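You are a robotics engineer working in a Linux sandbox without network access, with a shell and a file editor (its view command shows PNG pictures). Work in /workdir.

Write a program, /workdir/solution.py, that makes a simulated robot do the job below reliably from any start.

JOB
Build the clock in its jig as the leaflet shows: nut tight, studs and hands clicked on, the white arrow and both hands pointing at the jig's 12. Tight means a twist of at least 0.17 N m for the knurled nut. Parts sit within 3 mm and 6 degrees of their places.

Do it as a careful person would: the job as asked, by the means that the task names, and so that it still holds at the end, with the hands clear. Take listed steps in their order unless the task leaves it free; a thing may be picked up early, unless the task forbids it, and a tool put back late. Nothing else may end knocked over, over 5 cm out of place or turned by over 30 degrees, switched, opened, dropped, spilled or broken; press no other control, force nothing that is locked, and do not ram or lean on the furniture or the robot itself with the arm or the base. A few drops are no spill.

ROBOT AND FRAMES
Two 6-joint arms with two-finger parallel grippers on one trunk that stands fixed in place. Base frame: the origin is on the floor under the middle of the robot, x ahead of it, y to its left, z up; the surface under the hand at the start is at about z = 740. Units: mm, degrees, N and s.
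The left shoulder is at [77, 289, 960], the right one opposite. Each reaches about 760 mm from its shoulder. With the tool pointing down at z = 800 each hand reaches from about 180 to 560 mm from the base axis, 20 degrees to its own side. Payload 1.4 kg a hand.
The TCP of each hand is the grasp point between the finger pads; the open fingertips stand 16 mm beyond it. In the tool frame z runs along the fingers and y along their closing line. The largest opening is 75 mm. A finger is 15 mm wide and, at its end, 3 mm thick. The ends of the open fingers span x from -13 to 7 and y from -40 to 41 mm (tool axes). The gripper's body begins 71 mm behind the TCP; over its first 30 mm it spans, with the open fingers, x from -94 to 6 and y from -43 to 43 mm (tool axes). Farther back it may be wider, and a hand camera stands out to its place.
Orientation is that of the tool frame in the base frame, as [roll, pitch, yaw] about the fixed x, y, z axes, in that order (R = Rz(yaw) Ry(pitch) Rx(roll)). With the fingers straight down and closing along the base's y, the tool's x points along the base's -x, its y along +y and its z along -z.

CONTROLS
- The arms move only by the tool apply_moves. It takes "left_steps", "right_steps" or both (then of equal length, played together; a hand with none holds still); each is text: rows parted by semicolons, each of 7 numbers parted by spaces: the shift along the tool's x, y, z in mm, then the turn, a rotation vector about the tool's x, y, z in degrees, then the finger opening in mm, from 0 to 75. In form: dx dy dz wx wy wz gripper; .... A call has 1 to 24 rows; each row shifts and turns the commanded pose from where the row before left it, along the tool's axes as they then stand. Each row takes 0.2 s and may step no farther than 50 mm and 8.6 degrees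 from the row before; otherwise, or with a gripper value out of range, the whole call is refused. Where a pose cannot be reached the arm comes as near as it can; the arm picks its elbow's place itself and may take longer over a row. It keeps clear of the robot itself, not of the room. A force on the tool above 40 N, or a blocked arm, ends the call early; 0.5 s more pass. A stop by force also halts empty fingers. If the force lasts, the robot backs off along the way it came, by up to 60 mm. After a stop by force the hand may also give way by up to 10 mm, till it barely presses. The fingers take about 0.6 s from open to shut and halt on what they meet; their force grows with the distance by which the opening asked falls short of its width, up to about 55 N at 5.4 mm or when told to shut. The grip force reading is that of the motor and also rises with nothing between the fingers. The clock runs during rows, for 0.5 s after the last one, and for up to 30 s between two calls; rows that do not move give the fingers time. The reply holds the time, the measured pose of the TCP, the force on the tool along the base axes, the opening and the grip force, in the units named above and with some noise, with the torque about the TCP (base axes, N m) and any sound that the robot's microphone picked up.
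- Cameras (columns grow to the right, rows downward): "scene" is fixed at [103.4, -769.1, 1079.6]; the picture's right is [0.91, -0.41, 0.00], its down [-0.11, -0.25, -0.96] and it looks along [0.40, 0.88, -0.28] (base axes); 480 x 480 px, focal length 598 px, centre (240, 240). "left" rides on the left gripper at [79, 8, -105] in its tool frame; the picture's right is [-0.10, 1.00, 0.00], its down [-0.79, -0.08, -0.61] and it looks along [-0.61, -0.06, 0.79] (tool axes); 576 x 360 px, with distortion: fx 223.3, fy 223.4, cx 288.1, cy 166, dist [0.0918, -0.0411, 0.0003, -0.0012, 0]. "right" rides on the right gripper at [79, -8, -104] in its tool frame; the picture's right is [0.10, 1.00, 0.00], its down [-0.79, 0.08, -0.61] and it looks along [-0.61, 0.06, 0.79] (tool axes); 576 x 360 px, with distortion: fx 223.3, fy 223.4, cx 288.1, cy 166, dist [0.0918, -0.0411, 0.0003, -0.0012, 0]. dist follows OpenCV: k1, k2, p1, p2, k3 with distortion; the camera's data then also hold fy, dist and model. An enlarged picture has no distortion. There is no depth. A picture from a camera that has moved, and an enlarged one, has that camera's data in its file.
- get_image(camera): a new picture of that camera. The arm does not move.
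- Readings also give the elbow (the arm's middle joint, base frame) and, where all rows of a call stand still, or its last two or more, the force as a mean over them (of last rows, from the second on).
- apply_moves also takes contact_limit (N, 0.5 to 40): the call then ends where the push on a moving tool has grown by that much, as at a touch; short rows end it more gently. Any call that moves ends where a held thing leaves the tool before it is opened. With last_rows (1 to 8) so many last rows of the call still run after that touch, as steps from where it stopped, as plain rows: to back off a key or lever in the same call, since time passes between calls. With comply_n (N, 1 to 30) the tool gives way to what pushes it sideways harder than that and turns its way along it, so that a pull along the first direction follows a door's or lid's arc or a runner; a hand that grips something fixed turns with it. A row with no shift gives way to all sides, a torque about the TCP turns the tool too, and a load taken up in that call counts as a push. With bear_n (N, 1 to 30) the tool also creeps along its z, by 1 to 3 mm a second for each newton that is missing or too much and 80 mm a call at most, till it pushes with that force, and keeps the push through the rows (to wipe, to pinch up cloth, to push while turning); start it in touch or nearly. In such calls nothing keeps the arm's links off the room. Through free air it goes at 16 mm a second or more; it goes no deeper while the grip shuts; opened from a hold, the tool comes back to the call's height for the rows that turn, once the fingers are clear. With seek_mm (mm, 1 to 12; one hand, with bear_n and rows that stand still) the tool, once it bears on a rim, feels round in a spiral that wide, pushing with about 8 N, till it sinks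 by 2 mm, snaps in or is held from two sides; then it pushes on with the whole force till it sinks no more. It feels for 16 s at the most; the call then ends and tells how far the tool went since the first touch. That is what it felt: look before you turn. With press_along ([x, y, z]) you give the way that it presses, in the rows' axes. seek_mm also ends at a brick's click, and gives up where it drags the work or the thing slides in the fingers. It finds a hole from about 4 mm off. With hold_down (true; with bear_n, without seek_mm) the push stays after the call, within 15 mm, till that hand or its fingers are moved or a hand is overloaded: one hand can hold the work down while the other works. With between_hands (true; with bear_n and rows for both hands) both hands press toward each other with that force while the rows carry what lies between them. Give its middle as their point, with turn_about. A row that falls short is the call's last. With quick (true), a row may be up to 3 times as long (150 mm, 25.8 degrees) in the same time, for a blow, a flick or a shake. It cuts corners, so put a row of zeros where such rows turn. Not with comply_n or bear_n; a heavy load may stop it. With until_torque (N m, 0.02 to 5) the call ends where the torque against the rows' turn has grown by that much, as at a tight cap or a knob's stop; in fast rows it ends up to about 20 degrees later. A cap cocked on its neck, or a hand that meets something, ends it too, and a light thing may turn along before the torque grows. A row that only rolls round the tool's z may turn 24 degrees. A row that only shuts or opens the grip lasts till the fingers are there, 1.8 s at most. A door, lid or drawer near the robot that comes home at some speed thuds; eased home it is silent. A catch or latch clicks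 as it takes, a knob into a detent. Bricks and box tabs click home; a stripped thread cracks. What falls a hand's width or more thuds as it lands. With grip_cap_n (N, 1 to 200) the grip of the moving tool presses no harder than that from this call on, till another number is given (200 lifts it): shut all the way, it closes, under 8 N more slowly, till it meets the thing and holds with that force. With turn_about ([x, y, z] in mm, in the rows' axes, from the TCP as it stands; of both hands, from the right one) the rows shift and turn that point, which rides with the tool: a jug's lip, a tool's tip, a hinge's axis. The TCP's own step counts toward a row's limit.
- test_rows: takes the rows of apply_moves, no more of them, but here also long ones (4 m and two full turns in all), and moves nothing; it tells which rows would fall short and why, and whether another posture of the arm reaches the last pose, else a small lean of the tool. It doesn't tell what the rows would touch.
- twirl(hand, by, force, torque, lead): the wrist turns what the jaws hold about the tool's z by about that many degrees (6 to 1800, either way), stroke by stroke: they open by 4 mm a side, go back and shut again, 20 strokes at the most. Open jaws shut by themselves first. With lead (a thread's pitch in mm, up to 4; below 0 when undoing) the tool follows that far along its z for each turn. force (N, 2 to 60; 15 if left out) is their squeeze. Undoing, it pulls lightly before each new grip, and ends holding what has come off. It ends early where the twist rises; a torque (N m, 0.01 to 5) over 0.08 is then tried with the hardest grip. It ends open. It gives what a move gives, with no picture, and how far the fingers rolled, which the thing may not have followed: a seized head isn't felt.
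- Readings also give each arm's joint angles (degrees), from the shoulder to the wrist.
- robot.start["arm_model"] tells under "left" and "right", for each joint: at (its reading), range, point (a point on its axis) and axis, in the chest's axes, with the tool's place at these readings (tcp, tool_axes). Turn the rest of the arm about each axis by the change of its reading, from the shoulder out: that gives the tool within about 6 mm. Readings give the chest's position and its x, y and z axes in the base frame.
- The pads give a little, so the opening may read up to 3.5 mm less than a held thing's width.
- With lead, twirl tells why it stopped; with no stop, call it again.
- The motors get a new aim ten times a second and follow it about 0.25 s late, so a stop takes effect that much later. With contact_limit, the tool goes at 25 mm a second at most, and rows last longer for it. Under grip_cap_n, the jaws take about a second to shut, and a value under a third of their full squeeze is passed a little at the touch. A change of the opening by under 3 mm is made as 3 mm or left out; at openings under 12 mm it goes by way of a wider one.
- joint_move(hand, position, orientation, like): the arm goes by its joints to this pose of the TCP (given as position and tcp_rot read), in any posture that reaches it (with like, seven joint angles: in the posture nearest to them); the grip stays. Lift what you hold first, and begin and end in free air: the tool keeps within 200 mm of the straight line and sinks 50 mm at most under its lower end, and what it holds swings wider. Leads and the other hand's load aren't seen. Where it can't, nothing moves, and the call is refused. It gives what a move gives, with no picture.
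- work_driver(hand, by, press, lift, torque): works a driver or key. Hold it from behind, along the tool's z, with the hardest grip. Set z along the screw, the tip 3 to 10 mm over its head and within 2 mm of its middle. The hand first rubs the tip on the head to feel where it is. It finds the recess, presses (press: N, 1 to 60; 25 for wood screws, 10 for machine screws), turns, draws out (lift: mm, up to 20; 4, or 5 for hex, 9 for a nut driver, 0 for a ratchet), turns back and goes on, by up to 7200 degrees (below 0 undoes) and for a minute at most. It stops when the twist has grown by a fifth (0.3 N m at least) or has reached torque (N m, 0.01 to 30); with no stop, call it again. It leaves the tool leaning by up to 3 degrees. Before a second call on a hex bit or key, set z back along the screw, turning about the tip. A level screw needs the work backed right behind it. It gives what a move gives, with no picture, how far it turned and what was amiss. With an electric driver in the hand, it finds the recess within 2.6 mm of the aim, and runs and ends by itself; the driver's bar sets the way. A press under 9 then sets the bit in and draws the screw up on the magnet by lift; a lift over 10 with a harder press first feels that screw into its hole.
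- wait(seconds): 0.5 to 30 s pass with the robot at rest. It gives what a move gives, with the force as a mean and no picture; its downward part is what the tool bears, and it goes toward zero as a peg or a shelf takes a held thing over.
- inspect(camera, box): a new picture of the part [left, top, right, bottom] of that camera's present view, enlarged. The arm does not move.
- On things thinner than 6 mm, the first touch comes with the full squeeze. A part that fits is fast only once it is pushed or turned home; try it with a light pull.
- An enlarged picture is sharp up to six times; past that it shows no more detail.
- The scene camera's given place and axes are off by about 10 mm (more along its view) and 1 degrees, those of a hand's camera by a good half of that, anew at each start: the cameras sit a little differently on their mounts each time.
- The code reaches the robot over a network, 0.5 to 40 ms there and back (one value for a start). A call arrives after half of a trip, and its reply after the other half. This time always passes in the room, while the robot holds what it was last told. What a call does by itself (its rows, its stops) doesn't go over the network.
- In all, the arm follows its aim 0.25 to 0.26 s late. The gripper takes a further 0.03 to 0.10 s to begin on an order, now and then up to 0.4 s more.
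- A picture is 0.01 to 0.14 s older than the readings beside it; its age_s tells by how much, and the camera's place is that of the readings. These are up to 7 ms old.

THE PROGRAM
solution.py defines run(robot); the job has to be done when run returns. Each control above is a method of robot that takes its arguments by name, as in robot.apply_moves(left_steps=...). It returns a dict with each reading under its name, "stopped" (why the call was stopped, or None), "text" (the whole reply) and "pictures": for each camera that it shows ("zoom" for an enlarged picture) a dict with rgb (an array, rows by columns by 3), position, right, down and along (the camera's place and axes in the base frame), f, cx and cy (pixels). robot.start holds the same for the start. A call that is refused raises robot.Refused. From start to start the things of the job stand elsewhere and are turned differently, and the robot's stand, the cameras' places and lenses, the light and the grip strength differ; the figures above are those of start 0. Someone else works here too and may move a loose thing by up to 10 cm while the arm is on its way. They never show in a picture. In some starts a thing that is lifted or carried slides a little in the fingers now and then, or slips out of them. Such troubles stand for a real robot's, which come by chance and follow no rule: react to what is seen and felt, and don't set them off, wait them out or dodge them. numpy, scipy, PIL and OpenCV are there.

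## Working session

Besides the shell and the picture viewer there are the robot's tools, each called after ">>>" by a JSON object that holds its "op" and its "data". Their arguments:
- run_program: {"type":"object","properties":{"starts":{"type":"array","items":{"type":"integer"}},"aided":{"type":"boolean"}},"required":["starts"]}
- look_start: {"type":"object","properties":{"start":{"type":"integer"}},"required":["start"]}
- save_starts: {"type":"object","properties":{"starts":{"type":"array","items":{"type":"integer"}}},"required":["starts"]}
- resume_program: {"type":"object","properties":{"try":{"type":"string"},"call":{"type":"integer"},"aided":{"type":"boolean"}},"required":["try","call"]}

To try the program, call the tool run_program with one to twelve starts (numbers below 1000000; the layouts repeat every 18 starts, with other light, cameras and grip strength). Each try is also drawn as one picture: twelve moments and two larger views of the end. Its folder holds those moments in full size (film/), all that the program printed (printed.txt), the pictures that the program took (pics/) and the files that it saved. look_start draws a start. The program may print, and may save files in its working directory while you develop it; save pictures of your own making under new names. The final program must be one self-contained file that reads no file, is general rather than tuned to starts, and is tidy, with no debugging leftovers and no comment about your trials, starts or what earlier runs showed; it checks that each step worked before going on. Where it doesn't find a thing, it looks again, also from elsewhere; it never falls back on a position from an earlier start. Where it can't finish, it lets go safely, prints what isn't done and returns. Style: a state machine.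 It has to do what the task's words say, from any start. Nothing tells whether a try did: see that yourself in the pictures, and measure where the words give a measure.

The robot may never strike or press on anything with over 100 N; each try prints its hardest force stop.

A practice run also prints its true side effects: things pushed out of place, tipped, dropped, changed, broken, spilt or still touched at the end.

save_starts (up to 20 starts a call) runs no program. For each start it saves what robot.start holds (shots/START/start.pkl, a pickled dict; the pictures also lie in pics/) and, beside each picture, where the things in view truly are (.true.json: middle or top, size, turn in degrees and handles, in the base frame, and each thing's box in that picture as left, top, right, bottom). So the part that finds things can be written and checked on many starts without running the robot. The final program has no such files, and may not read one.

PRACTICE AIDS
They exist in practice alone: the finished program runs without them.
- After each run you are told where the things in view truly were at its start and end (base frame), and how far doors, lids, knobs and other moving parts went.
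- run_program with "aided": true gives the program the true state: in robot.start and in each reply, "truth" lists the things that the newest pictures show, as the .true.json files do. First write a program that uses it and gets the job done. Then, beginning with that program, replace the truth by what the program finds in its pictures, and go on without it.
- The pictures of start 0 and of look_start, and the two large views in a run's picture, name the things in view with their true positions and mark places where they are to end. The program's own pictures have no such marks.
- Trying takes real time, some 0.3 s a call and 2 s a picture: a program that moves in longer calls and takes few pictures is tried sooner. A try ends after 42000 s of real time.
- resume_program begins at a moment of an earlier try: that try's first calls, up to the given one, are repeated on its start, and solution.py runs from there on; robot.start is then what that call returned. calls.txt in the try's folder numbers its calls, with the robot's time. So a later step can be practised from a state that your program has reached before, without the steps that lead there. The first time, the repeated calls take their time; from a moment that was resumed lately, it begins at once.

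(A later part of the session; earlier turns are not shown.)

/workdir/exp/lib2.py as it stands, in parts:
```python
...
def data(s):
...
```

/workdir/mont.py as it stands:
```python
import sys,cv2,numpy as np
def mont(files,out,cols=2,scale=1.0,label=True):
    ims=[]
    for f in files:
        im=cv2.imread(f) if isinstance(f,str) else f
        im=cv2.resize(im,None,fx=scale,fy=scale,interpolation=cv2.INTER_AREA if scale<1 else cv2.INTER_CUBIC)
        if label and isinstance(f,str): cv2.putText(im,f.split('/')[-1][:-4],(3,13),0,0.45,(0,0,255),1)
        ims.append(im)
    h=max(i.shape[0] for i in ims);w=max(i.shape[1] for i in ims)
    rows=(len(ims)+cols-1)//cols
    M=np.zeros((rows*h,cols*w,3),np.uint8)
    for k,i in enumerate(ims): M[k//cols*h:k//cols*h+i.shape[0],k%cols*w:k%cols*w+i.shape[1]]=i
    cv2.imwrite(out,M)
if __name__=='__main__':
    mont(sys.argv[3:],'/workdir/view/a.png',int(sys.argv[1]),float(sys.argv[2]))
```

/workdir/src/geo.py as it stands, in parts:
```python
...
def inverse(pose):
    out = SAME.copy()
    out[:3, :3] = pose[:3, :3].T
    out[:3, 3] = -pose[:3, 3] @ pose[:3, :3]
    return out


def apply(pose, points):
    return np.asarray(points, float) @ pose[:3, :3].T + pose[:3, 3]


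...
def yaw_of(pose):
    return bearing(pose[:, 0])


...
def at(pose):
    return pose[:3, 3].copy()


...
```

```bash
cd /workdir; cat src/calib.py src/cell.py src/dev.py
```

```text
# ---------------------------------------------------------------- calibration

Sighting = collections.namedtuple('Sighting', 'arm joints name seen weight')


def pointing(heading, tilt):
    """The tool's axes: fingers down, then swung by the tilt toward the heading; the camera behind."""
    return rz(heading) @ ry(180 - tilt)


class Calibration:
    """Finds the errors of both arms, and the places of the landmarks, from pictures of them."""

    def __init__(self, arms):
        self.arms, self.places, self.sightings = arms, {}, []

    def add(self, view, name, match):
        """A sighting of a landmark, or of the fingers if it has no name."""
        lever = np.eye(6)
        lever[:3, 3:] = np.radians(np.cross(np.eye(3), at(match.pose) - at(view.eye))).T
        wobble = np.diag(np.square([0.3] * 3 + [0.1] * 3)) * (1 if name else 0.01)
        doubt = np.linalg.inv(match.information + 1e-4 * np.eye(6)) + lever @ wobble @ lever.T
        weight = np.linalg.cholesky(np.linalg.inv(doubt)).T @ np.kron(np.eye(2), match.pose[:3, :3])
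        self.sightings.append(Sighting(view.arm, view.joints, name, inverse(view.eye) @ match.pose, weight))

    def misfit(self, sighting):
        arm = sighting.arm
        place = inverse(arm.pose(sighting.joints)) @ self.places[sighting.name] if sighting.name else np.eye(4)
        return sighting.weight @ to_step(inverse(arm.true_mount() @ sighting.seen) @ place)

    def solve(self):
        places, split = dict(self.places), len(self.arms) * len(ERROR_SPREAD)

        def residuals(values):
            for arm, errors in zip(self.arms, np.split(values[:split], len(self.arms))):
                arm.errors = errors.copy()
            for name, (x, y, yaw) in zip(places, values[split:].reshape(-1, 3)):
                self.places[name] = places[name] @ shift(x, y) @ rz(yaw)
            return np.concatenate([arm.errors / ERROR_SPREAD for arm in self.arms]
                                  + [self.misfit(sighting) for sighting in self.sightings])

        values = np.concatenate([arm.errors for arm in self.arms] + [np.zeros(3 * len(places))])
        now = residuals(values)
        rates = np.array([residuals(values + step) - now for step in 0.01 * np.eye(len(values))]).T / 0.01
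        trust = np.ones(len(now))
        for _ in range(8):
            values = values - np.linalg.lstsq(rates * trust[:, None], now * trust, rcond=None)[0]
            now = residuals(values)
            trust[split:] = np.repeat((1 + np.square(now[split:]).reshape(-1, 6).sum(axis=1) / 30) ** -0.5, 6)

    def agreeing(self, arm):
        return sum(s.arm is arm and np.linalg.norm(self.misfit(s)) < 9 for s in self.sightings)


# ---------------------------------------------------------------- the table and what stands on it

CARRY = TABLE + 95          # above everything that stands on the table

Landmark = collections.namedtuple('Landmark', 'shape height yaws usual')
LANDMARKS = {
    'tray': Landmark(TRAY, 0, range(-28, 29, 4), (400, -100)),
    'jig': Landmark(JIG, 0, range(0, 360, 6), (500, 190)),
    'face': Landmark(FACE, STAND_TOP, range(0, 30, 5), (460, 510)),
    'leaflet': Landmark(LEAFLET, 0, range(-24, 25, 3), (700, 200)),
}


class Cell:
    """Both arms, and where everything was last seen."""

    def __init__(self, robot):
        self.left, self.right = self.arms = [Arm(robot, side) for side in ('left', 'right')]
        self.calibration = Calibration(self.arms)
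        self.places, self.parts = {}, []

    def things(self, but=()):
        return ([(LANDMARKS[name].shape, pose) for name, pose in self.places.items() if name not in but]
                + [(part.shape, part.pose) for part in self.parts if part not in but])

    def clearance(self, shape, pose, but=()):
        """The least distance between this shape and anything else."""
        points = apply(pose, shape.cloud)
        least = points[:, 2].min() - TABLE
        for thing, place in self.things(but):
            local = apply(inverse(place), points)
            local = local[np.linalg.norm(local - thing.middle, axis=1) < thing.radius + 30]
            if len(local):
                inside = shape.distance(apply(inverse(pose) @ place, thing.cloud)).min()
                least = min(least, min(inside, thing.distance(local).min()) - 15 * (thing is LEAFLET))
        return least

    def free(self, arm, pose, gap, margin, but=()):
        """Whether the arm reaches the pose with that much room round the gripper."""
        if room(arm.solve(pose, rough=True)) < 0:
            return False
        joints = arm.solve(pose)
        own = PLATFORM.distance(apply(arm.as_read(joints), gripper(round(gap)).cloud)).min()
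        wrist = links(joints)[3]
        return (room(joints) >= 0 and min(own, PLATFORM.distance(apply(arm.foot @ wrist, WRIST.cloud)).min()) > 9
                and self.clearance(gripper(round(gap)), pose, but) >= margin
                and self.clearance(WRIST, arm.true_foot() @ links(joints + arm.errors[:6])[3]) >= 12)

    def park(self, arm):
        rest = shift(230, 470 * arm.outward, 990) @ pointing(45 * arm.outward, 0)
        if np.linalg.norm(at(arm.pose()) - at(rest)) > 60:
            arm.travel(rest, CARRY + 40)

    def go(self, arm, pose, floor=CARRY):
        """Takes this arm to the pose, once the other one is out of its way."""
        self.park(self.right if arm is self.left else self.left)
        arm.travel(pose, floor)

    def vantage(self, arm, point, distance, turn=0, tilt=0, roll=0):
        """Takes the arm to where its camera faces the point, as nearly as it can from the given side."""
        straight = bearing(point - at(arm.foot))
        changes = itertools.product(range(-120, 121, 15), range(-30, 51, 5), range(0, 241, 40))
        for more_turn, more_tilt, farther in sorted(changes, key=lambda c: abs(c[0]) / 2 + abs(c[1]) + c[2] / 4):
            axes = pointing(straight + turn + more_turn, tilt + more_tilt) @ rx(roll)
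            pose = shift(*point) @ axes @ shift(*(np.array([0.4, 0, -0.92]) * (distance + farther) - at(arm.mount)))
            if pose[2, 3] > CARRY + 10 and self.free(arm, pose, OPEN, 20):
                return self.go(arm, pose)
        raise Trouble(f'the {arm.side} camera has no view of {np.round(point)}')

    def sight_fingers(self, arm):
        for x, y in ((330, 330), (380, 150), (300, 430)):
            self.go(arm, shift(x, y * arm.outward, CARRY + 60) @ pointing(0, 0))
            view = arm.look(apply(arm.pose(), [7, 0, 0]), 85, masked=False)
            guesses = [(OPEN_FINGERS, shift(*view.eye[:3, 2] * depth) @ view.tool) for depth in range(-21, 22, 3)]
            match = best_of(fit([view], *guess, ERROR_SPREAD[6:12], (10, 7, 5, 3, 2, 2))
                            for guess in scan(view, guesses, 20, 1, axes=view.eye))
            if match.score > 0.62:
                self.calibration.add(view, None, match)
                return self.calibration.solve()
        raise Trouble(f'the {arm.side} camera does not make out its fingers')

    def discover(self, arm, name):
        """Looks over the table, from one place after another, till the landmark shows."""
        shape, height, yaws, usual = LANDMARKS[name]
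        for x, y, turn in ((0, 0, 0), (-60, -130, 20), (-60, 130, -20), (90, 0, 50), (0, -300, 0), (0, 300, 0)):
            spot = shift(usual[0] + x, usual[1] + y, TABLE + height)
            self.vantage(arm, at(spot), 430, turn, 20 * (shape is LEAFLET))
            view = arm.look()
            spread = [20, 20, 3, 0.5, 0.5, 5] if shape is LEAFLET else [20, 20, 15, 4, 4, 5]
            match = best_of(fit([view], *guess, spread, (10, 8, 6, 5, 4, 3, 2, 2))
                            for guess in scan(view, [(shape, spot @ rz(yaw)) for yaw in yaws], 200, 8, 10))
            view = arm.look(apply(match.pose, shape.middle), 2.1 * shape.radius)
            match = best_of(fit([view], shape, match.pose @ rz(yaw), spread, (12, 10, 8, 6, 4, 3, 2, 2))
                            for yaw in range(0, 360, 90 if shape is JIG else 360))
            if match.score > 0.55 and match.seen > 0.6:
                self.places[name] = shift(*at(match.pose)[:2], TABLE + height) @ rz(yaw_of(match.pose))
                if shape is not LEAFLET:
                    self.calibration.places[name] = self.places[name]
                    self.adopt(view, name, match)
                return
        raise Trouble(f'the {name} is nowhere to be seen')

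    def adopt(self, view, name, match):
        self.calibration.add(view, name, match)
        self.calibration.solve()
        self.places.update(self.calibration.places)

    def sight(self, arm, name, *side):
        """One more picture of a landmark, to calibrate the arm by."""
        shape, place = LANDMARKS[name].shape, self.places[name]
        middle = apply(place, shape.middle / 2)
        self.vantage(arm, middle, *side)
        view = arm.look(middle, 250)
        guesses = scan(view, [(shape, place @ rz(yaw)) for yaw in (-4, -2, 0, 2, 4)], 45, 3) + [(shape, place)]
        match = best_of(fit([view], *guess, [10, 10, 10, 3, 3, 3], (12, 10, 8, 6, 4, 3, 2, 2)) for guess in guesses)
        if match.score > 0.55 and match.seen > 0.5:
            self.adopt(view, name, match)

    def survey(self):
        """Finds the landmarks and calibrates both arms on them."""
        left, right = self.arms
        self.calibration = Calibration(self.arms)
        for arm in self.arms:
            arm.anchor()
        self.sight_fingers(left)
        self.discover(left, 'jig')
        self.sight(left, 'jig', 330, 40, 10)
        self.discover(left, 'face')
        self.discover(left, 'leaflet')
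        for side in ((230, 80, 0, 10), (280, -30, -15, -10), (220, -70, 25, 0)):
            self.sight(left, 'face', *side)
        for side in ((230, -90, 5, 10), (220, -20, 30, -10), (300, 10, -15, 0), (230, 90, 15, 0)):
            self.sight(left, 'jig', *side)
        self.discover(left, 'tray')
        for side in ((240, 60, 10, 0), (240, -50, 20, 0)):
            self.sight(left, 'tray', *side)
        self.sight_fingers(right)
        self.discover(right, 'tray')
        for side in ((300, 50, 10, 0), (230, 100, 5, 10), (260, 20, -20, -10), (220, -30, 25, 0), (230, -95, 10, 0)):
            self.sight(right, 'tray', *side)
        for side in ((260, -40, 20, 0), (260, 40, 20, 0)):
            self.sight(right, 'jig', *side)
        for arm in self.arms:
            if self.calibration.agreeing(arm) < 6:
                raise Trouble(f'the pictures of the {arm.side} camera do not agree')


# ================================================================ DEV HARNESS (not part of the final program)
import os, pickle, sys, time, traceback
cv2.setNumThreads(1)
try:
    import ctypes, glob as _g
    for _l in _g.glob(os.path.dirname(np.__file__)+'/../numpy.libs/libscipy_openblas*'): ctypes.CDLL(_l).scipy_openblas_set_num_threads64_(1)
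except Exception as e: print(e)
np.set_printoptions(precision=2, suppress=True, linewidth=200)
class Dev:
    calls=0; t=0; pics=0; f=None; robot=None; t0=time.time(); overlays=True
def say(*a):
    if Dev.f is None: Dev.f=open('log.txt','w',buffering=1)
    print('%4d %5.0f'%(Dev.calls,Dev.t),*[('%.2f'%x if isinstance(x,(float,np.floating)) else x) for x in a],file=Dev.f)
class Spy:
    def __init__(s,robot): s.r=robot; s.start=robot.start; s.Refused=robot.Refused; Dev.robot=s
    def __getattr__(s,name):
        def call(**k):
            Dev.calls+=1; r=getattr(s.r,name)(**k); Dev.t=r.get('t',Dev.t); Dev.last=r
            if name not in('inspect','get_image'):
                extra=[l for l in r['text'].split('\n') if l.strip() and not l.startswith(('left_','right_','t:','chest')) and 'joints allow a turn' not in l]
                if extra: say('   >>',name,' | '.join(extra)[:400])
            return r
        return call
def _names(): return {id(v):k for k,v in globals().items() if isinstance(v,Shape) or type(v).__name__=='Kind'}
def save(obj,tag=''):
    N=_names(); 
    class P(pickle.Pickler):
        def persistent_id(s,o):
            if o is Dev.robot: return 'robot'
            if isinstance(o,type) and globals().get(o.__name__) is o and o.__module__==Spy.__module__: return o.__name__
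            return N.get(id(o))
    with open('ck_%d.pkl'%Dev.calls,'wb') as f: P(f).dump(obj)
    say('== checkpoint',tag,'real %.0f cpu %.0f'%(time.time()-Dev.t0,time.process_time()))
def restore(path):
    class U(pickle.Unpickler):
        def persistent_load(s,k): return Dev.robot if k=='robot' else globals()[k]
    if 'ck_' in path: Dev.calls=int(path.split('_')[-1][:-4])
    return U(open(path,'rb')).load()
_vinit=View.__init__
def _vi(s,arm,picture): _vinit(s,arm,picture); s.rgb=picture['rgb']; s.call=Dev.calls
View.__init__=_vi
def overlay(v,items,text='',name=''):
    im=v.rgb[:,:,::-1].copy(); im[cv2.Canny(v.clear*255,1,2)>0]=(0,160,0)
    for (sh,T),col in zip(items,itertools.cycle([(255,0,255),(0,0,255),(0,255,0)])):
        im[v.index(v.project(v.outline(sh,T)[0]))]=col
    cv2.putText(im,'%d %s'%(v.call,text),(4,350),0,.55,(0,0,255),1); os.makedirs('o',exist_ok=True)
    cv2.imwrite('o/%04d%s.jpg'%(v.call,name),im,[cv2.IMWRITE_JPEG_QUALITY,93,cv2.IMWRITE_JPEG_SAMPLING_FACTOR,cv2.IMWRITE_JPEG_SAMPLING_FACTOR_444])
_fit,_best=fit,best_of; _of={}
def fit(views,shape,*a,**k):
    m=_fit(views,shape,*a,**k)
    if len(_of)>300: _of.pop(next(iter(_of)))
    _of[id(m)]=(views,shape,m); return m
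def best_of(ms):
    m=_best(list(ms))
    if id(m) in _of:
        views,shape,_=_of[id(m)]; n=_names().get(id(shape),'?'); who=sys._getframe(1).f_code.co_name
        say('   see',who,n,'%.2f/%.2f'%(m.score,m.seen),at(m.pose).round(1),'yaw %.1f lean %.1f'%(yaw_of(m.pose),lean_of(m.pose)))
        with open('views.pkl','ab') as f: pickle.dump((who,n,m.pose,m.score,[pack(v) for v in views]),f)
        if Dev.overlays: overlay(views[-1],[(shape,m.pose)],'%s %s %.2f'%(who,n,m.score),n)
    _of.clear(); return m

def pack(v): return dict(call=v.call,eye=v.eye,tool=v.tool,focal=v.focal,centre=v.centre,side=v.arm.side,joints=v.joints,gap=v.arm.gap,clear=cv2.imencode('.png',v.clear)[1],rgb=cv2.imencode('.jpg',v.rgb,[cv2.IMWRITE_JPEG_QUALITY,97,cv2.IMWRITE_JPEG_SAMPLING_FACTOR,cv2.IMWRITE_JPEG_SAMPLING_FACTOR_444])[1])
```

```bash
cd /workdir; cat exp/h.py; cat exp/lib2.py exp/lib.py
```

```text
def pinch(point, heading, tilt):
    tip = np.interp(tilt, [-33, 0, 50], [-4, 1.5, 7])
    pose = shift(*point) @ pointing(heading, tilt) @ shift(-tip, 0, -16)
    return raised(pose, point[2] - apply(pose, [(7, 0, 16), (-4, 0, 16)])[:, 2].min())
def st(arm,tag,goal=None):
    e=to_step(inverse(goal)@arm.pose()) if goal is not None else np.zeros(6)
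    say(tag,'err',at(arm.pose())-at(goal) if goal is not None else at(arm.pose()),'rot',e[3:],'F',arm.force,'gap %.1f'%arm.gap,'lag',arm.aim-arm.joints)
def reach(arm,pose,tol=(1,1.2),n=5,tag='reach'):
    for i in range(n):
        arm.settle(pose); st(arm,tag,pose); e=at(arm.pose())-at(pose); arm.learn(pose)
        if np.hypot(*e[:2])<tol[0] and abs(e[2])<tol[1]: break
def locate(arm,shape,guess,radius,spread,yaws=(0,)):
    view=arm.look(apply(guess,shape.middle),2.2*shape.radius+2*radius)
    gs=scan(view,[(shape,guess@rz(y)) for y in yaws],radius,max(.5,radius/16))+[(shape,guess)]
    return best_of(fit([view],*g,spread,(10,7,5,3,2,2)) for g in gs)
def in_hand(arm,shape,held,spread=(2,.3,2,.5,5,.5)):
    tool=arm.pose(); guess=tool@held
    view=arm.look(apply(guess,shape.middle),2.2*shape.radius+10); tool=view.tool; guess=tool@held
    gs=scan(view,[(shape,guess)],5,.5,axes=view.eye)+[(shape,guess)]
    m=best_of(fit([view],*g,spread,(10,7,5,3,2,2),axes=tool) for g in gs)
    new=inverse(tool)@m.pose; say('in hand',at(new),'change',at(new)-at(held),to_step(new@inverse(held))[3:]); return new
def rough(cell,p,jig):
    return np.array(p,float)+np.r_[apply(cell.places['jig'],[10,0,0])[:2]-jig,0]
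def choose(cell,arm,poses,low,gap,free_yaw=False,tilts=(15,10,20,5,25,0,30,35,40,45,-10,-20,-28)):
    for t in tilts:
        c=[]
        for h in range(0,360,10):
            G=pinch(np.array([0,0,low]),h,t)
            if all(cell.free(arm,p@G,gap,0) for p in poses): c.append((min(room(arm.solve(p@G)) for p in poses)-.1*sum(abs(arm.solve(p@G)[5]) for p in poses),min(room(arm.solve(p@G)) for p in poses),h))
        c=[x for x in c if x[1]>12]
        if c: h=max(c)[2]; say('grasp',h,t,max(c)); return pinch(np.array([0,0,low]),h,t)
def pick(cell,arm,shape,guess,G,width,force=30,yaws=(0,),sp=(5,5,1,.5,.5,.01),radius=12,tolz=1.5):
    arm.opening=min(75,width+20)
    cell.go(arm,raised(guess@G,CARRY+20-(guess@G)[2,3])); reach(arm,raised(guess@G,35),n=1)
    p=locate(arm,shape,guess,radius,sp,yaws).pose
    reach(arm,p@G,(2,tolz)); p=locate(arm,shape,p,2,sp).pose
    arm.set_opening(0,grip_cap_n=force); st(arm,'shut',p@G); held=inverse(arm.pose())@p; held[1,3]=0
    reach(arm,raised(p@G,25),n=1); held=in_hand(arm,shape,held); return held
def let_go(arm,w):
    arm.settle(arm.pose(),swings=2); arm.set_opening(w); st(arm,'open'); arm.settle(raised(arm.pose(),60),swings=1)
def put(cell,arm,shape,held,goal,entry,target=None,force=3,deep=None):
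    arm.settle(raised(arm.pose(),CARRY+40-arm.pose()[2,3]),swings=1)
    cell.go(arm,raised(goal@inverse(held),entry+40),CARRY+20)
    reach(arm,raised(goal@inverse(held),entry+8),n=1); held=in_hand(arm,shape,held)
    if target: goal=target(goal,held)
    T=goal@inverse(held)
    def sunk(): return arm.pose()[2,3]-T[2,3]<(deep or entry-3)
    for i in range(6):
        reach(arm,raised(T,entry+4),(1,3),n=2 if i==0 else 1)
        arm.settle(raised(T,entry-1),(0,0,-force)); st(arm,'land',T)
        if sunk(): break
        in_hand(arm,shape,held)
        arm.stir(raised(T,entry-1),force,force); st(arm,'stir',T)
        if sunk(): break
    arm.settle(T,(0,0,-force)); st(arm,'down',T)
    held=in_hand(arm,shape,held); return held,goal
def rim(h,p,side,d): return rz(h)@shift(-116+d,0,3)@ry(90+p)@rz(90*side)
def line(arm,pose,step=8):
    a=arm.aim; b=arm.solve(pose)+arm.bias; n=2+int(np.linalg.norm(at(arm.as_read(a))-at(arm.as_read(b)))/step)
    arm.send(list(np.linspace(a,b,n)[1:])+[b,b])
def flat_pick(cell,arm,shape,guess,G,width,force=30,sp=(5,5,1,.5,.5,.01),radius=12,down=2):
    arm.opening=min(75,width+16)
    cell.go(arm,raised(guess@G,CARRY+20-(guess@G)[2,3])); reach(arm,raised(guess@G,25),n=1)
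    p=locate(arm,shape,guess,radius,sp).pose
    reach(arm,raised(p@G,3),n=1); arm.settle(p@G,(0,0,-down),5); st(arm,'touch',p@G); p=locate(arm,shape,p,2,sp).pose
    arm.set_opening(0,grip_cap_n=force); st(arm,'shut',p@G); held=inverse(arm.pose())@p; held[1,3]=0
    assert abs(arm.gap-width+1.5)<3.5
    reach(arm,raised(p@G,25),n=1); held=in_hand(arm,shape,held); return held

def tr(name,look=None):
    if look is not None: look.look()
    return [(t['centre'],t['yaw'],t.get('tilt'),{k:v for k,v in t.items() if k not in('name','centre','yaw','tilt','size','box','foot_top_z')}) for t in Dev.last.get('truth',[]) if name in t['name']]
exec(open('/workdir/exp/lib.py').read())
class Pan:
    """all pictures of one vantage merged; look() emulates Arm.look"""
    def __init__(s,ds):
        s.d=ds[0]; s.F=ds[2]['focal']; k=s.F/ds[0]['focal']; s.c=(ds[0]['centre']+.5)*k-.5; size=(round(576*k),round(360*k))
        s.im=np.zeros((size[1],size[0],3),np.uint8); s.fine=np.zeros(size[::-1],np.uint8)
        for i,d in enumerate(ds):
            k=s.F/d['focal']; M=np.c_[k*np.eye(2),s.c-k*d['centre']]; im=cv2.imdecode(d['rgb'],1)
            o=np.floor(M[:,2]).astype(int).clip(0); M[:,2]-=o; sub=s.im[o[1]:o[1]+int(362*k),o[0]:o[0]+int(578*k)]; sz=sub.shape[1::-1]
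            m=cv2.warpAffine(np.pad(np.ones(np.array(im.shape[:2])-4,np.uint8),2),M,sz,flags=0)>0
            new=cv2.warpAffine(im,M,sz,flags=cv2.INTER_CUBIC)[m]; sub[m]=np.clip(new*(sub[m].mean()/new.mean() if i else 1),0,255)
            if i>1: s.fine[o[1]:o[1]+sz[1],o[0]:o[0]+sz[0]][m]=1
        s.joints=s.d['joints']; s.side=s.d['side']; s.gap=75; s.clear=cv2.erode(cv2.imdecode(s.d['clear'],0),np.ones((13,13)))
    def camera(s): return s.d['eye']
    def pose(s): return s.d['tool']
    def sharp(s,p):
        l=apply(inverse(s.camera()),p); u=(l[:2]/l[2]*s.F+s.c).astype(int)
        return 50<u[0]<s.im.shape[1]-50 and 50<u[1]<s.im.shape[0]-50 and s.fine[u[1]-45:u[1]+45,u[0]-45:u[0]+45].mean()>.99 and s.clear[u[1]*358//s.im.shape[0],u[0]*576//s.im.shape[1]]>0
    def look(s,p,width,masked=True):
        l=apply(inverse(s.camera()),p); f=float(np.clip(360*l[2]/width,223,s.F)); k=s.F/f; w,h=round(576*k),round(360*k); w=min(w,s.im.shape[1]); h=min(h,s.im.shape[0])
        o=np.clip(l[:2]/l[2]*s.F+s.c-[w/2,h/2],0,np.array(s.im.shape[1::-1])-[w,h]).astype(int)
        rgb=cv2.resize(s.im[o[1]:o[1]+h,o[0]:o[0]+w],(576,360),interpolation=cv2.INTER_AREA); c=(s.c+.5-o)/k
        v=View(s,dict(rgb=rgb,f=f,cx=c[0],cy=c[1])); v.rgb=rgb; v.cover(gripper(75),v.tool,2+f/300); return v
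def data(s):
    places,T,out=pickle.load(open(f'/workdir/runs/039_start{s}/data.pkl','rb')); g=lambda n:np.array([t for t in T if n in t['name']][0]['centre'][:2])
    A=np.array([g('jig'),g('face'),g('washer'),g('gasket')])@[1,1j]; B=np.array([apply(places['jig'],[10,0,0]),at(places['face']),apply(places['tray'],[-27,-122,0]),apply(places['tray'],[38,-122,0])])[:,:2]@[1,1j]
    r=((B-B.mean())*np.conj(A-A.mean())).sum(); r/=abs(r); U=[]
    for t in T:
        z=(np.array(t['centre'][:2])@[1,1j]-A.mean())*r+B.mean(); t['p']=np.array([z.real,z.imag,t['centre'][2]])
        if not any(np.linalg.norm(u['p']-t['p'])<4 for u in U): U.append(t)
    return places,U,out,np.abs((A-A.mean())*r+B.mean()-B)
import sys,pickle,glob,time,os
os.environ['OMP_NUM_THREADS']=os.environ['OPENBLAS_NUM_THREADS']='1'
sys.path.insert(0,'/workdir')
from mont import mont
for part in open('/workdir/src/ORDER').read().split(): exec(compile(open(f'/workdir/src/{part}.py').read(),f'/workdir/src/{part}.py','exec'))
np.set_printoptions(precision=2,suppress=True,linewidth=200)
class Fake:
    def __init__(s,start): s.start=start
    def inspect(s,**k): return {'pictures':{'zoom':s.pic}}
def load(f):
    start,T,log=pickle.load(open(f,'rb')); r=Fake(start); arms={s:Arm(r,s) for s in('left','right')}
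    def view(l,**k):
        r.pic=l['pic']; A=arms[l['side']]; A.gap=l['gap']; v=A.look(**k); v.rgb=l['pic']['rgb']; return v
    return arms,T,log,view
def draw(v,items,up=1,gamma=1,text=''):
    rgb=v.rgb if hasattr(v,'rgb') else cv2.cvtColor(v.lab,cv2.COLOR_Lab2RGB)*255
    im=(255*(rgb[:,:,::-1]/255)**gamma).astype(np.uint8); im[cv2.Canny(v.clear*255,1,2)>0]=(0,160,0)
    im=cv2.resize(im,None,fx=up,fy=up,interpolation=cv2.INTER_CUBIC)
    for (sh,T),col in zip(items,itertools.cycle([(255,0,255)])):
        for u in v.project(v.outline(sh,T)[0]):
            x,y=np.round((u+.5)*up-.5).astype(int)
            if 0<=x<im.shape[1] and 0<=y<im.shape[0]: im[y,x]=col
    cv2.putText(im,text,(4,16),0,.55,(0,0,255),1)
    return im
class _A:
    def __init__(s,d): s.d=d; s.joints=d['joints']; s.side=d['side']; s.gap=d['gap']
    def camera(s): return s.d['eye']
    def pose(s): return s.d['tool']
def unpack(d):
    rgb=cv2.imdecode(d['rgb'],1); v=View(_A(d),dict(rgb=rgb,f=d['focal'],cx=d['centre'][0]+.5,cy=d['centre'][1]+.5)); v.rgb=rgb; v.clear=cv2.imdecode(d['clear'],0); v.call=d['call']; return v
def seen(pattern,names=None,who=None):
    for fn in sorted(glob.glob(f'/workdir/runs/{pattern}/views.pkl')):
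        f=open(fn,'rb')
        while True:
            try: w,n,pose,score,vs=pickle.load(f)
            except EOFError: break
            if (names is None or n in names.split()) and (who is None or w in who.split()): yield fn.split('/')[-2],w,n,pose,score,[unpack(d) for d in vs]
```

```bash
cd /workdir; for f in f5 f8 f9 g2 g5 g6 g7 k1; do echo "#### $f"; cat exp/$f.py; done; ls exp/e*; 
```

```text
#### f5
def run(robot):
    r=Spy(robot); cell=restore(RESUME); L,R=cell.arms; jig=cell.places['jig']; face=cell.places['face']
    cell.go=lambda arm,pose,floor=CARRY: arm.travel(pose,floor)
    cell.vantage(R,at(raised(cell.mv,40)),400,30,20); del cell.go
    v=R.look(at(raised(cell.mv,20)),240); v.cover(MOVEMENT,cell.mv,3); jr=best_of([fit([v],JIG,jig,[3,3,3,.5,.5,.5])]).pose
    mv=locate(R,MOVEMENT,jr@inverse(jig)@raised(cell.mv,1),2,(1,1,.3,.1,.1,1)).pose
    def watch(tag,held):
        g=L.pose()@held; v=R.look(at(g),170); v.cover(gripper(6),L.pose(),4)
        m=best_of(fit([v],*x,[5,5,5,3,3,3],(12,10,8,6,4,3,2,2)) for x in scan(v,[(FACE,g)],12,2)+[(FACE,g)])
        new=inverse(L.pose())@m.pose; say(tag,'face rel shaft',at(m.pose)-at(mv),'slip',to_step(inverse(held)@new)); return new
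    d=32; g=shift(*at(face))@rim(-14,14,-1,d)
    hq=[(p,h) for p in (4,5,6,7,8,9) for h in range(-100,-40,2) if cell.free(L,shift(*at(mv))@shift(z=38)@rz(h)@ry(p)@rim(0,0,-1,d),12,0,['face'])]; say(hq)
    L.set_opening(0,grip_cap_n=200); st(L,'shut',g)
    held=inverse(shift(*at(face))@rim(-14,0,-1,d))@face
    line(L,raised(g,140)); st(L,'lifted',raised(g,140))
    top=shift(*at(mv))@shift(z=PIN_TOP)@rz(hq[0][1])@ry(hq[0][0])@rim(0,0,-1,d)
    line(L,raised(top,70),15); L.travel(raised(top,70),CARRY); reach(L,raised(top,25),n=2); held=watch('hover',held)
    save((cell,held,mv,top),'hover')
    def at_h(z): return shift(*(at(mv)+[0,0,z]-at(top@held)))@top
    reach(L,at_h(PIN_TOP+8),n=2); held=watch('low',held)
    L.settle(at_h(THREAD_TOP)); st(L,'thread',at_h(THREAD_TOP)); held=watch('thread',held)
    L.settle(at_h(THREAD_TOP-6),(0,0,-1)); st(L,'down',at_h(THREAD_TOP)); held=watch('down',held)
    save((cell,held,mv,top),'down')
    L.settle(L.pose(),swings=2); L.set_opening(14); held=watch('open',held); f=L.pose()@held
    line(L,L.pose()@shift(z=-45),4); st(L,'out'); line(L,raised(L.pose(),90))
    watch('left',inverse(L.pose())@shift(*at(mv))@shift(z=20)@rz(yaw_of(f))); save((cell,mv,f),'face')
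#### f8
def see_face(arm,g,yaws=(0,)):
    v=arm.look(at(g),260)
    return best_of(fit([v],*x,[3,3,3,1,1,3],(10,8,6,4,3,2,2)) for x in scan(v,[(FACE,g@rz(y)) for y in yaws],6,2)+[(FACE,g)]).pose
def run(robot):
    r=Spy(robot); cell,f=restore(RESUME); L,R=cell.arms; jig=cell.places['jig']; L.bias=R.bias=np.zeros(6)
    say('jig',at(jig),yaw_of(jig))
    for side,N,turn in ((90,3,-20),(180,3,20),(90,2,-20),(90,3,None),(90,3,None),(90,3,None)):
        turn=turn or yaw_of(jig)-yaw_of(f)
        a0=(-90 if side==90 else 60)-turn/2
        c=shift(*at(f))
        P=lambda a,out=0,z=0: c@rz(a0+a)@pinch(np.array([104.5+out,0,z-4]),side if side==90 else 0,0)
        say('--- turn',turn,'room',room(L.solve(P(0))),room(L.solve(P(turn))))
        cell.go(L,P(0,10,30),800); reach(L,P(0,6),n=1); f=see_face(L,f)
        F=lambda a: apply(rz(a0+a),[-N,0,0])
        L.settle(P(0),F(0),4); st(L,'press',P(0))
        A=np.linspace(0,turn,4+int(abs(turn)/3)); qs=[L.solve(P(a)) for a in A]
        L.send([q+L.bias+L.lean(q,F(a))+.5*L.swing(qs[0])*(-1)**i for i,(q,a) in enumerate(zip(qs,A))]); L.settle(P(turn),F(turn),4); st(L,'dragged',P(turn))
        g=f@rz(turn)
        see_face(L,g,range(-12,13,4))
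        line(L,P(turn,10)); line(L,P(turn,10,30)); f=see_face(L,g,range(-12,13,4)); say('short by',yaw_of(g)-yaw_of(f))
    save((cell,f),'spun')
#### f9
def flat_pick(cell,arm,shape,guess,G,width,force=30,sp=(5,5,1,.5,.5,.01),radius=12,down=2):
    arm.opening=min(75,width+16)
    cell.go(arm,raised(guess@G,CARRY+20-(guess@G)[2,3])); reach(arm,raised(guess@G,25),n=1)
    p=locate(arm,shape,guess,radius,sp).pose
    reach(arm,raised(p@G,3),n=1); arm.settle(p@G,(0,0,-down),5); st(arm,'touch',p@G); p=locate(arm,shape,p,2,sp).pose
    arm.set_opening(0,grip_cap_n=force); st(arm,'shut',p@G); held=inverse(arm.pose())@p; held[1,3]=0
    assert abs(arm.gap-width+1.5)<3.5
    reach(arm,raised(p@G,25),n=1); held=in_hand(arm,shape,held); return held
def run(robot):
    r=Spy(robot); cell,f=restore(RESUME); L,R=cell.arms; jig=cell.places['jig']; tray=cell.places['tray']; cell.places['face']=f
    w=tray@shift(-27,-122,17)
    G=next(G for G in (pinch(np.array([0,0,-4]),0,t) for t in (0,-5,-10,-15)) if all(cell.free(R,raised(w@G,z),44,0) for z in (0,30,60)))
    held=pick(cell,R,WASHER,w,G,24,20,tolz=2.5)
    goal=shift(400,-20,740)@rz(40)
    cell.go(R,raised(goal@inverse(held),60)); reach(R,raised(goal@inverse(held),8),n=1); R.settle(raised(goal@inverse(held),4),(0,0,-1),4); let_go(R,40)
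    w=locate(R,WASHER,goal,8,(5,5,.1,.1,.1,.01)).pose
    G=choose(cell,L,[raised(w,1),raised(f,7)@rz(-yaw_of(f)+80)],0,40)
    held=flat_pick(cell,L,WASHER,w,G,24,20)
    save((cell,f,held),'washer held')
    goal=raised(f,6)@rz(-yaw_of(f)+80)
    def target(goal,held):
        v=L.look(at(f),260); v.cover(WASHER,L.pose()@held,2)
        g=best_of([fit([v],FACE,f,[3,3,1,.3,.3,1],(10,8,6,4,3,2,2))]).pose
        return shift(*(at(g)-at(f)))@goal
    put(cell,L,WASHER,held,goal,13,target,2); let_go(L,40)
    locate(L,WASHER,goal,3,(2,2,1,1,1,.01))
    save((cell,f),'washer')
#### g2
def run(robot):
    r=Spy(robot); cell,f,held,goal=restore(RESUME); L,R=cell.arms; jig=cell.places['jig']
    goal=raised(goal,-7)
    T=goal@rz(-75)@inverse(held); L.settle(T,(0,0,-3),6); st(L,'down',T); say(L.torque,tr('knurled',L))
    L.settle(L.pose(),swings=2); L.set_opening(36); say('open',tr('knurled',L)); save((cell,f,held,goal),'nut loose')
    for k in range(8):
        n=locate(L,NUT,goal,3,(2,2,1.5,.1,.1,.01)).pose
        P=lambda a: shift(*at(goal))@pinch(np.array([0,0,2]),a-22,10)
        L.send([L.solve(P(a))+L.bias for a in np.linspace(-60,80,15)]); reach(L,P(80),n=2)
        L.set_opening(0,grip_cap_n=20); st(L,'shut',P(80))
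        A=np.linspace(80,-80,22)
        for part in (A[:8],A[8:15],A[15:]):
            qs=[L.solve(P(a)) for a in part]
            L.send([q+L.bias+L.lean(q,[0,0,-2]) for q in qs]); st(L,'turned',P(part[-1])); say(L.torque,tr('knurled',L),tr('face'),tr('washer'),tr('movement'))
        slip=abs(to_step(inverse(P(-80))@L.pose())[5]); tq=L.torque[2]
        L.settle(L.pose(),swings=2); L.set_opening(36)
        save((cell,f,held,goal),'stroke')
        if abs(tq)>.15: break
#### g5
def run(robot):
    r=Spy(robot); cell,f,held,goal=restore(RESUME); L,R=cell.arms; jig=cell.places['jig']
    goal=raised(goal,-2)
    def T(): L.look(); return [(x[0][0],x[0][1]) for x in (tr('knurled'),tr('face'),tr('jig'))]
    P=lambda a: shift(*at(goal))@pinch(np.array([0,0,1]),a-22,10)
    for tq in (.3,.4,5,5,5):
        L.send([L.solve(P(a))+L.bias for a in np.linspace(0,30,4)]); L.settle(P(30),swings=6)
        L.set_opening(0,grip_cap_n=200); say('--- tq',tq,L.gap)
        try: L.send([L.solve(P(b))+L.bias for b in np.linspace(30,-30,9)],until_torque=tq)
        except Trouble as e: pass
        say('rolled',to_step(inverse(P(30))@L.pose())[5],L.torque,T())
        L.set_opening(36)
#### g6
def run(robot):
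    r=Spy(robot); cell,f,held,goal=restore(RESUME); L,R=cell.arms; jig=cell.places['jig']
    L.settle(raised(L.pose(),60),swings=1)
    for shape,w,p,hour in ((QUARTER_STUD,16,(316,-132),0),(HOUR_STUD,12,(272,-133),4),(QUARTER_STUD,16,(273,-177),6)):
        n=shift(*rough(cell,(*p,757),(418,140)))
        goal=shift(*at(f@FACE_HOLES[hour]))@rz(40)
        G=choose(cell,L,[n,goal],3,32,tilts=(20,25,30,35))
        held=pick(cell,L,shape,n,G,w,40)
        def target(goal,held):
            v=L.look(at(goal),160); v.cover(shape,L.pose()@held,2)
            g=best_of([fit([v],FACE,f,[3,3,1,.3,.3,1],(10,8,6,4,3,2,2))]).pose
            return shift(*(at(g@FACE_HOLES[hour])-at(goal)))@goal
        held,goal=put(cell,L,shape,held,goal,5.4,target,2,deep=3.5)
        def T(): L.look(); return [x[:3] for x in tr('stud') if x[0][2]>780][-3:],tr('face')[0][:3]
        say(T()); P=goal@inverse(held)
        for F in (4,6,8,11,14,18,22,26):
            L.settle(P,(0,0,-F),3); text=L.text; st(L,'press %d'%F,P); say(T())
            if 'click' in text: break
        L.settle(P,swings=2); let_go(L,30); say(T()); save((cell,f),'stud')
#### g7
def run(robot):
    r=Spy(robot); cell,f=restore(RESUME); L,R=cell.arms; jig=cell.places['jig']; tray=cell.places['tray']
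    for shape,name,y,top in ((HOUR_HAND,'hour hand',-77,PIPE_TOP),(MINUTE_HAND,'minute hand',-129.5,PIN_TOP)):
        n=tray@shift(104,y,17)
        G=pinch(np.array([0,0,1.5]),0,10)
        held=pick(cell,R,shape,n,G,15,30,sp=(5,5,1,.5,.5,3),tolz=1); goal=shift(380,-20,740)
        cell.go(R,raised(goal@inverse(held),60)); reach(R,raised(goal@inverse(held),8),n=1); R.settle(goal@inverse(held),(0,0,-1),4); let_go(R,36)
        n=locate(R,shape,goal,8,(5,5,.1,.1,.1,3)).pose
        goal=shift(*at(f))@shift(z=top-20-7)@rz(yaw_of(jig))
        G=pinch(np.array([0,0,1.5]),-30,15)
        held=pick(cell,L,shape,n,G,15,40,sp=(5,5,1,.5,.5,3))
        def target(goal,held):
            v=L.look(at(f),240); v.cover(shape,L.pose()@held,2)
            g=best_of([fit([v],FACE,f,[3,3,1,.3,.3,1],(10,8,6,4,3,2,2))]).pose
            return shift(*(at(g)-at(f)))@goal
        held,goal=put(cell,L,shape,held,goal,7,target,2,deep=3.5)
        def T(): L.look(); return tr(name)[0][:3]
        say(T()); P=goal@inverse(held)
        for F in (4,7,10,14,18,22):
            L.settle(P,(0,0,-F),3); text=L.text; st(L,'press %d'%F,P); say(T())
            if 'snap' in text: break
        L.settle(P,swings=2); say(T()); save((cell,f),'hand')
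        L.settle(goal@rz(10)@inverse(held),swings=2); st(L,'turn'); say(L.torque,T()); L.settle(P,swings=2)
        let_go(L,30); say(T()); locate(L,shape,goal,3,(3,3,3,1,1,3)); save((cell,f),'hand')
#### k1
def run(robot):
    r=Spy(robot); cell=Cell(r); L,R=cell.arms; Dev.overlays=False
    cell.survey(); save(cell,'survey')
    tray=cell.places['tray']; T={}; out=[]
    def note():
        for t in Dev.last.get('truth',[]): T[t['name'],tuple(t['centre'])]=t
    for arm,x,y in ((R,-40,-170),(R,150,-190),(R,-40,30),(R,170,30),(L,-60,220),(L,150,200)):
        p=apply(tray,[x,y,0]); cell.vantage(arm,p,330,-bearing(p-at(arm.foot))/2,-10)
        vs=[arm.look(),arm.look(p,240)]; note()
        for j in range(3):
            for i in range(1,5):
                pic=r.inspect(camera=arm.side,box=[96*i-2,max(0,60*j-2),96*i+98,max(0,60*j-2)+63])['pictures']['zoom']; note()
                v=View(arm,pic); v.cover(gripper(75),v.tool,6); vs.append(v)
        out.append((p,[pack(v) for v in vs]))
    pickle.dump((cell.places,list(T.values()),out),open('data.pkl','wb'))
    say('done',len(T))
exp/e1.py
exp/e2.py
exp/e3.py
exp/e4.py
exp/e5.py
exp/e6.py
exp/e7.py
```

```bash
cd /workdir; cat > exp/m0.py <<'E'
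exec(open('/workdir/exp/lib2.py').read())
for s in range(12):
    places,T,out,res=data(s); I=inverse(places['tray'])
    print(s,'tray',at(places['tray'])[:2].round(),round(yaw_of(places['tray'])),'jig',apply(I,at(places['jig']))[:2].round(),round(yaw_of(places['jig'])),'face',apply(I,at(places['face']))[:2].round(), 'leaf',apply(I,at(places['leaflet']))[:2].round())
    print('    ',' '.join('%s(%d,%d,%d|%d)'%(t['name'][:1]+t['name'].split()[-1][:2],*apply(I,t['p']),t.get('tilt') or 0) for t in T if any(k in t['name'] for k in ('stud','nut','movement'))))
places,T,out,res=data(3)
ims=[cv2.imdecode(o[1][1]['rgb'],1)[:,:,::-1] for o in out]
cv2.imwrite('view/a.png',np.vstack([np.hstack(ims[:3]),np.hstack(ims[3:])]))
print([t['name'] for t in T])
E
python3 exp/m0.py
```

```text
0 tray [ 367. -141.] 0 jig [131. 282.] 0 face [116. 623.] leaf [333. 280.]
     cmo(70,-195,32|10) knu(217,-25,14|0) qst(-87,72,8|92) hst(1,21,19|0) hst(44,-21,19|0) qst(-102,-74,8|92) hst(28,153,6|92) hst(-94,30,6|92) qst(0,-22,19|0) hst(81,-43,15|92) hst(21,106,8|180) qst(77,15,17|0)
1 tray [303. -28.] -4 jig [137. 277.] -1 face [ 41. 599.] leaf [365. 237.]
     cmo(173,33,37|0) knu(187,-21,14|0) qst(-85,53,8|0) hst(0,21,19|0) hst(71,-40,15|92) qst(-43,-66,19|0) hst(91,134,6|92) hst(-44,20,19|0) qst(0,-22,19|0) hst(44,-66,19|0) hst(-55,240,6|92) qst(78,7,17|0)
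2 tray [ 462. -107.] 1 jig [156. 288.] -1 face [116. 548.] leaf [373. 284.]
     cmo(183,29,37|0) knu(157,-29,14|0) qst(-72,157,8|0) hst(0,22,19|0) hst(80,-20,15|92) qst(-85,-76,8|92) hst(120,151,6|92) hst(-81,18,6|92) qst(0,-21,19|0) hst(44,-65,19|0) hst(75,139,6|92) qst(44,22,19|0)
3 tray [ 366. -183.] 1 jig [149. 305.] 173 face [ 89. 628.] leaf [315. 279.]
     cmo(167,111,35|12) knu(193,-50,14|0) qst(-97,53,8|0) hst(0,22,19|0) hst(97,-32,15|92) qst(-101,-73,8|0) hst(34,169,6|92) hst(-43,22,19|0) qst(0,-21,19|0) hst(73,-76,15|92) hst(-34,230,6|92) qst(70,26,17|0)
4 tray [312. -90.] 0 jig [112. 292.] -167 face [ 94. 600.] leaf [356. 246.]
     cmo(108,-218,28|0) knu(156,-34,14|0) qst(-55,126,8|0) hst(0,22,19|0) hst(86,-47,15|92) qst(-43,-66,19|0) hst(44,129,6|92) hst(-90,63,6|92) qst(0,-21,19|0) hst(44,-65,19|0) hst(-1,98,15|92) qst(75,6,17|0)
5 tray [454. -88.] 0 jig [145. 279.] 0 face [ 77. 605.] leaf [362. 282.]
     cmo(76,-260,28|0) knu(156,-32,14|0) qst(-94,60,8|180) hst(0,22,19|0) hst(79,-33,15|92) qst(-86,-80,8|0) hst(-19,196,6|92) hst(-102,21,6|92) qst(0,-21,19|0) hst(44,-65,19|0) hst(16,140,6|92) qst(44,22,19|0)
6 tray [377. -93.] 1 jig [163. 232.] -2 face [ 69. 641.] leaf [328. 276.]
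     cmo(215,-246,28|0) knu(139,-37,14|0) qst(-78,172,8|0) hst(0,21,19|0) hst(44,-22,19|0) qst(-42,-65,19|0) hst(-98,38,6|92) qst(0,-22,19|0) hst(45,-66,19|0) hst(0,65,19|0) qst(44,21,19|0) hst(-106,-34,6|92) hst(93,54,15|92)
7 tray [408. -85.] 0 jig [146. 278.] 0 face [131. 615.] leaf [337. 244.]
     cmo(206,50,37|0) knu(188,-21,14|0) qst(-64,117,8|92) hst(0,22,19|0) hst(44,-21,19|0) qst(-43,-65,19|0) hst(67,149,6|92) hst(-90,23,6|92) qst(0,-21,19|0) hst(44,-65,19|0) hst(-49,157,6|92) qst(44,22,19|0)
8 tray [326. -21.] -1 jig [102. 278.] 82 face [ 92. 587.] leaf [340. 294.]
     cmo(162,70,37|0) knu(188,-22,14|0) qst(-71,111,8|0) hst(0,21,19|0) hst(44,-22,19|0) qst(-100,-69,8|0) hst(102,119,8|180) hst(-116,62,6|92) qst(0,-22,19|0) hst(60,-93,15|92) hst(0,65,19|0) qst(87,-5,17|0)
9 tray [422. -42.] 0 jig [102. 277.] 36 face [ 96. 611.] leaf [350. 307.]
     cmo(246,32,34|9) knu(157,-17,14|0) qst(-93,87,8|0) hst(0,21,19|0) hst(88,-27,15|92) qst(-104,-49,8|180) hst(93,113,6|92) hst(-81,36,6|92) qst(0,-22,19|0) hst(44,-66,19|0) hst(14,110,6|92) qst(92,14,17|0)
10 tray [406. -87.] 0 jig [160. 279.] 98 face [ 93. 622.] leaf [355. 319.]
     cmo(240,82,35|11) knu(187,-19,14|0) qst(-61,160,8|0) hst(0,22,19|0) hst(80,-31,15|92) qst(-43,-65,19|0) hst(-4,155,6|92) hst(-97,23,6|92) qst(0,-21,19|0) hst(44,-64,19|0) hst(2,95,15|92) qst(70,11,17|0)
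11 tray [ 264. -151.] 2 jig [143. 292.] 0 face [111. 657.] leaf [341. 290.]
     cmo(169,96,37|0) knu(142,5,14|0) qst(-70,94,17|0) hst(0,22,19|0) hst(44,-21,19|0) qst(-81,-96,8|0) hst(20,127,6|92) hst(-75,203,6|92) qst(0,-21,19|0) hst(44,-65,19|0) hst(5,174,6|92) qst(44,22,19|0)
['clock jig', 'clock movement', 'rubber gasket', 'poured clock face', 'brass washer', 'knurled nut', 'quarter stud', 'hour stud', 'hour stud', 'quarter stud', 'hour stud', 'hour stud', 'quarter stud', 'hour stud', 'hour stud', 'quarter stud']
```

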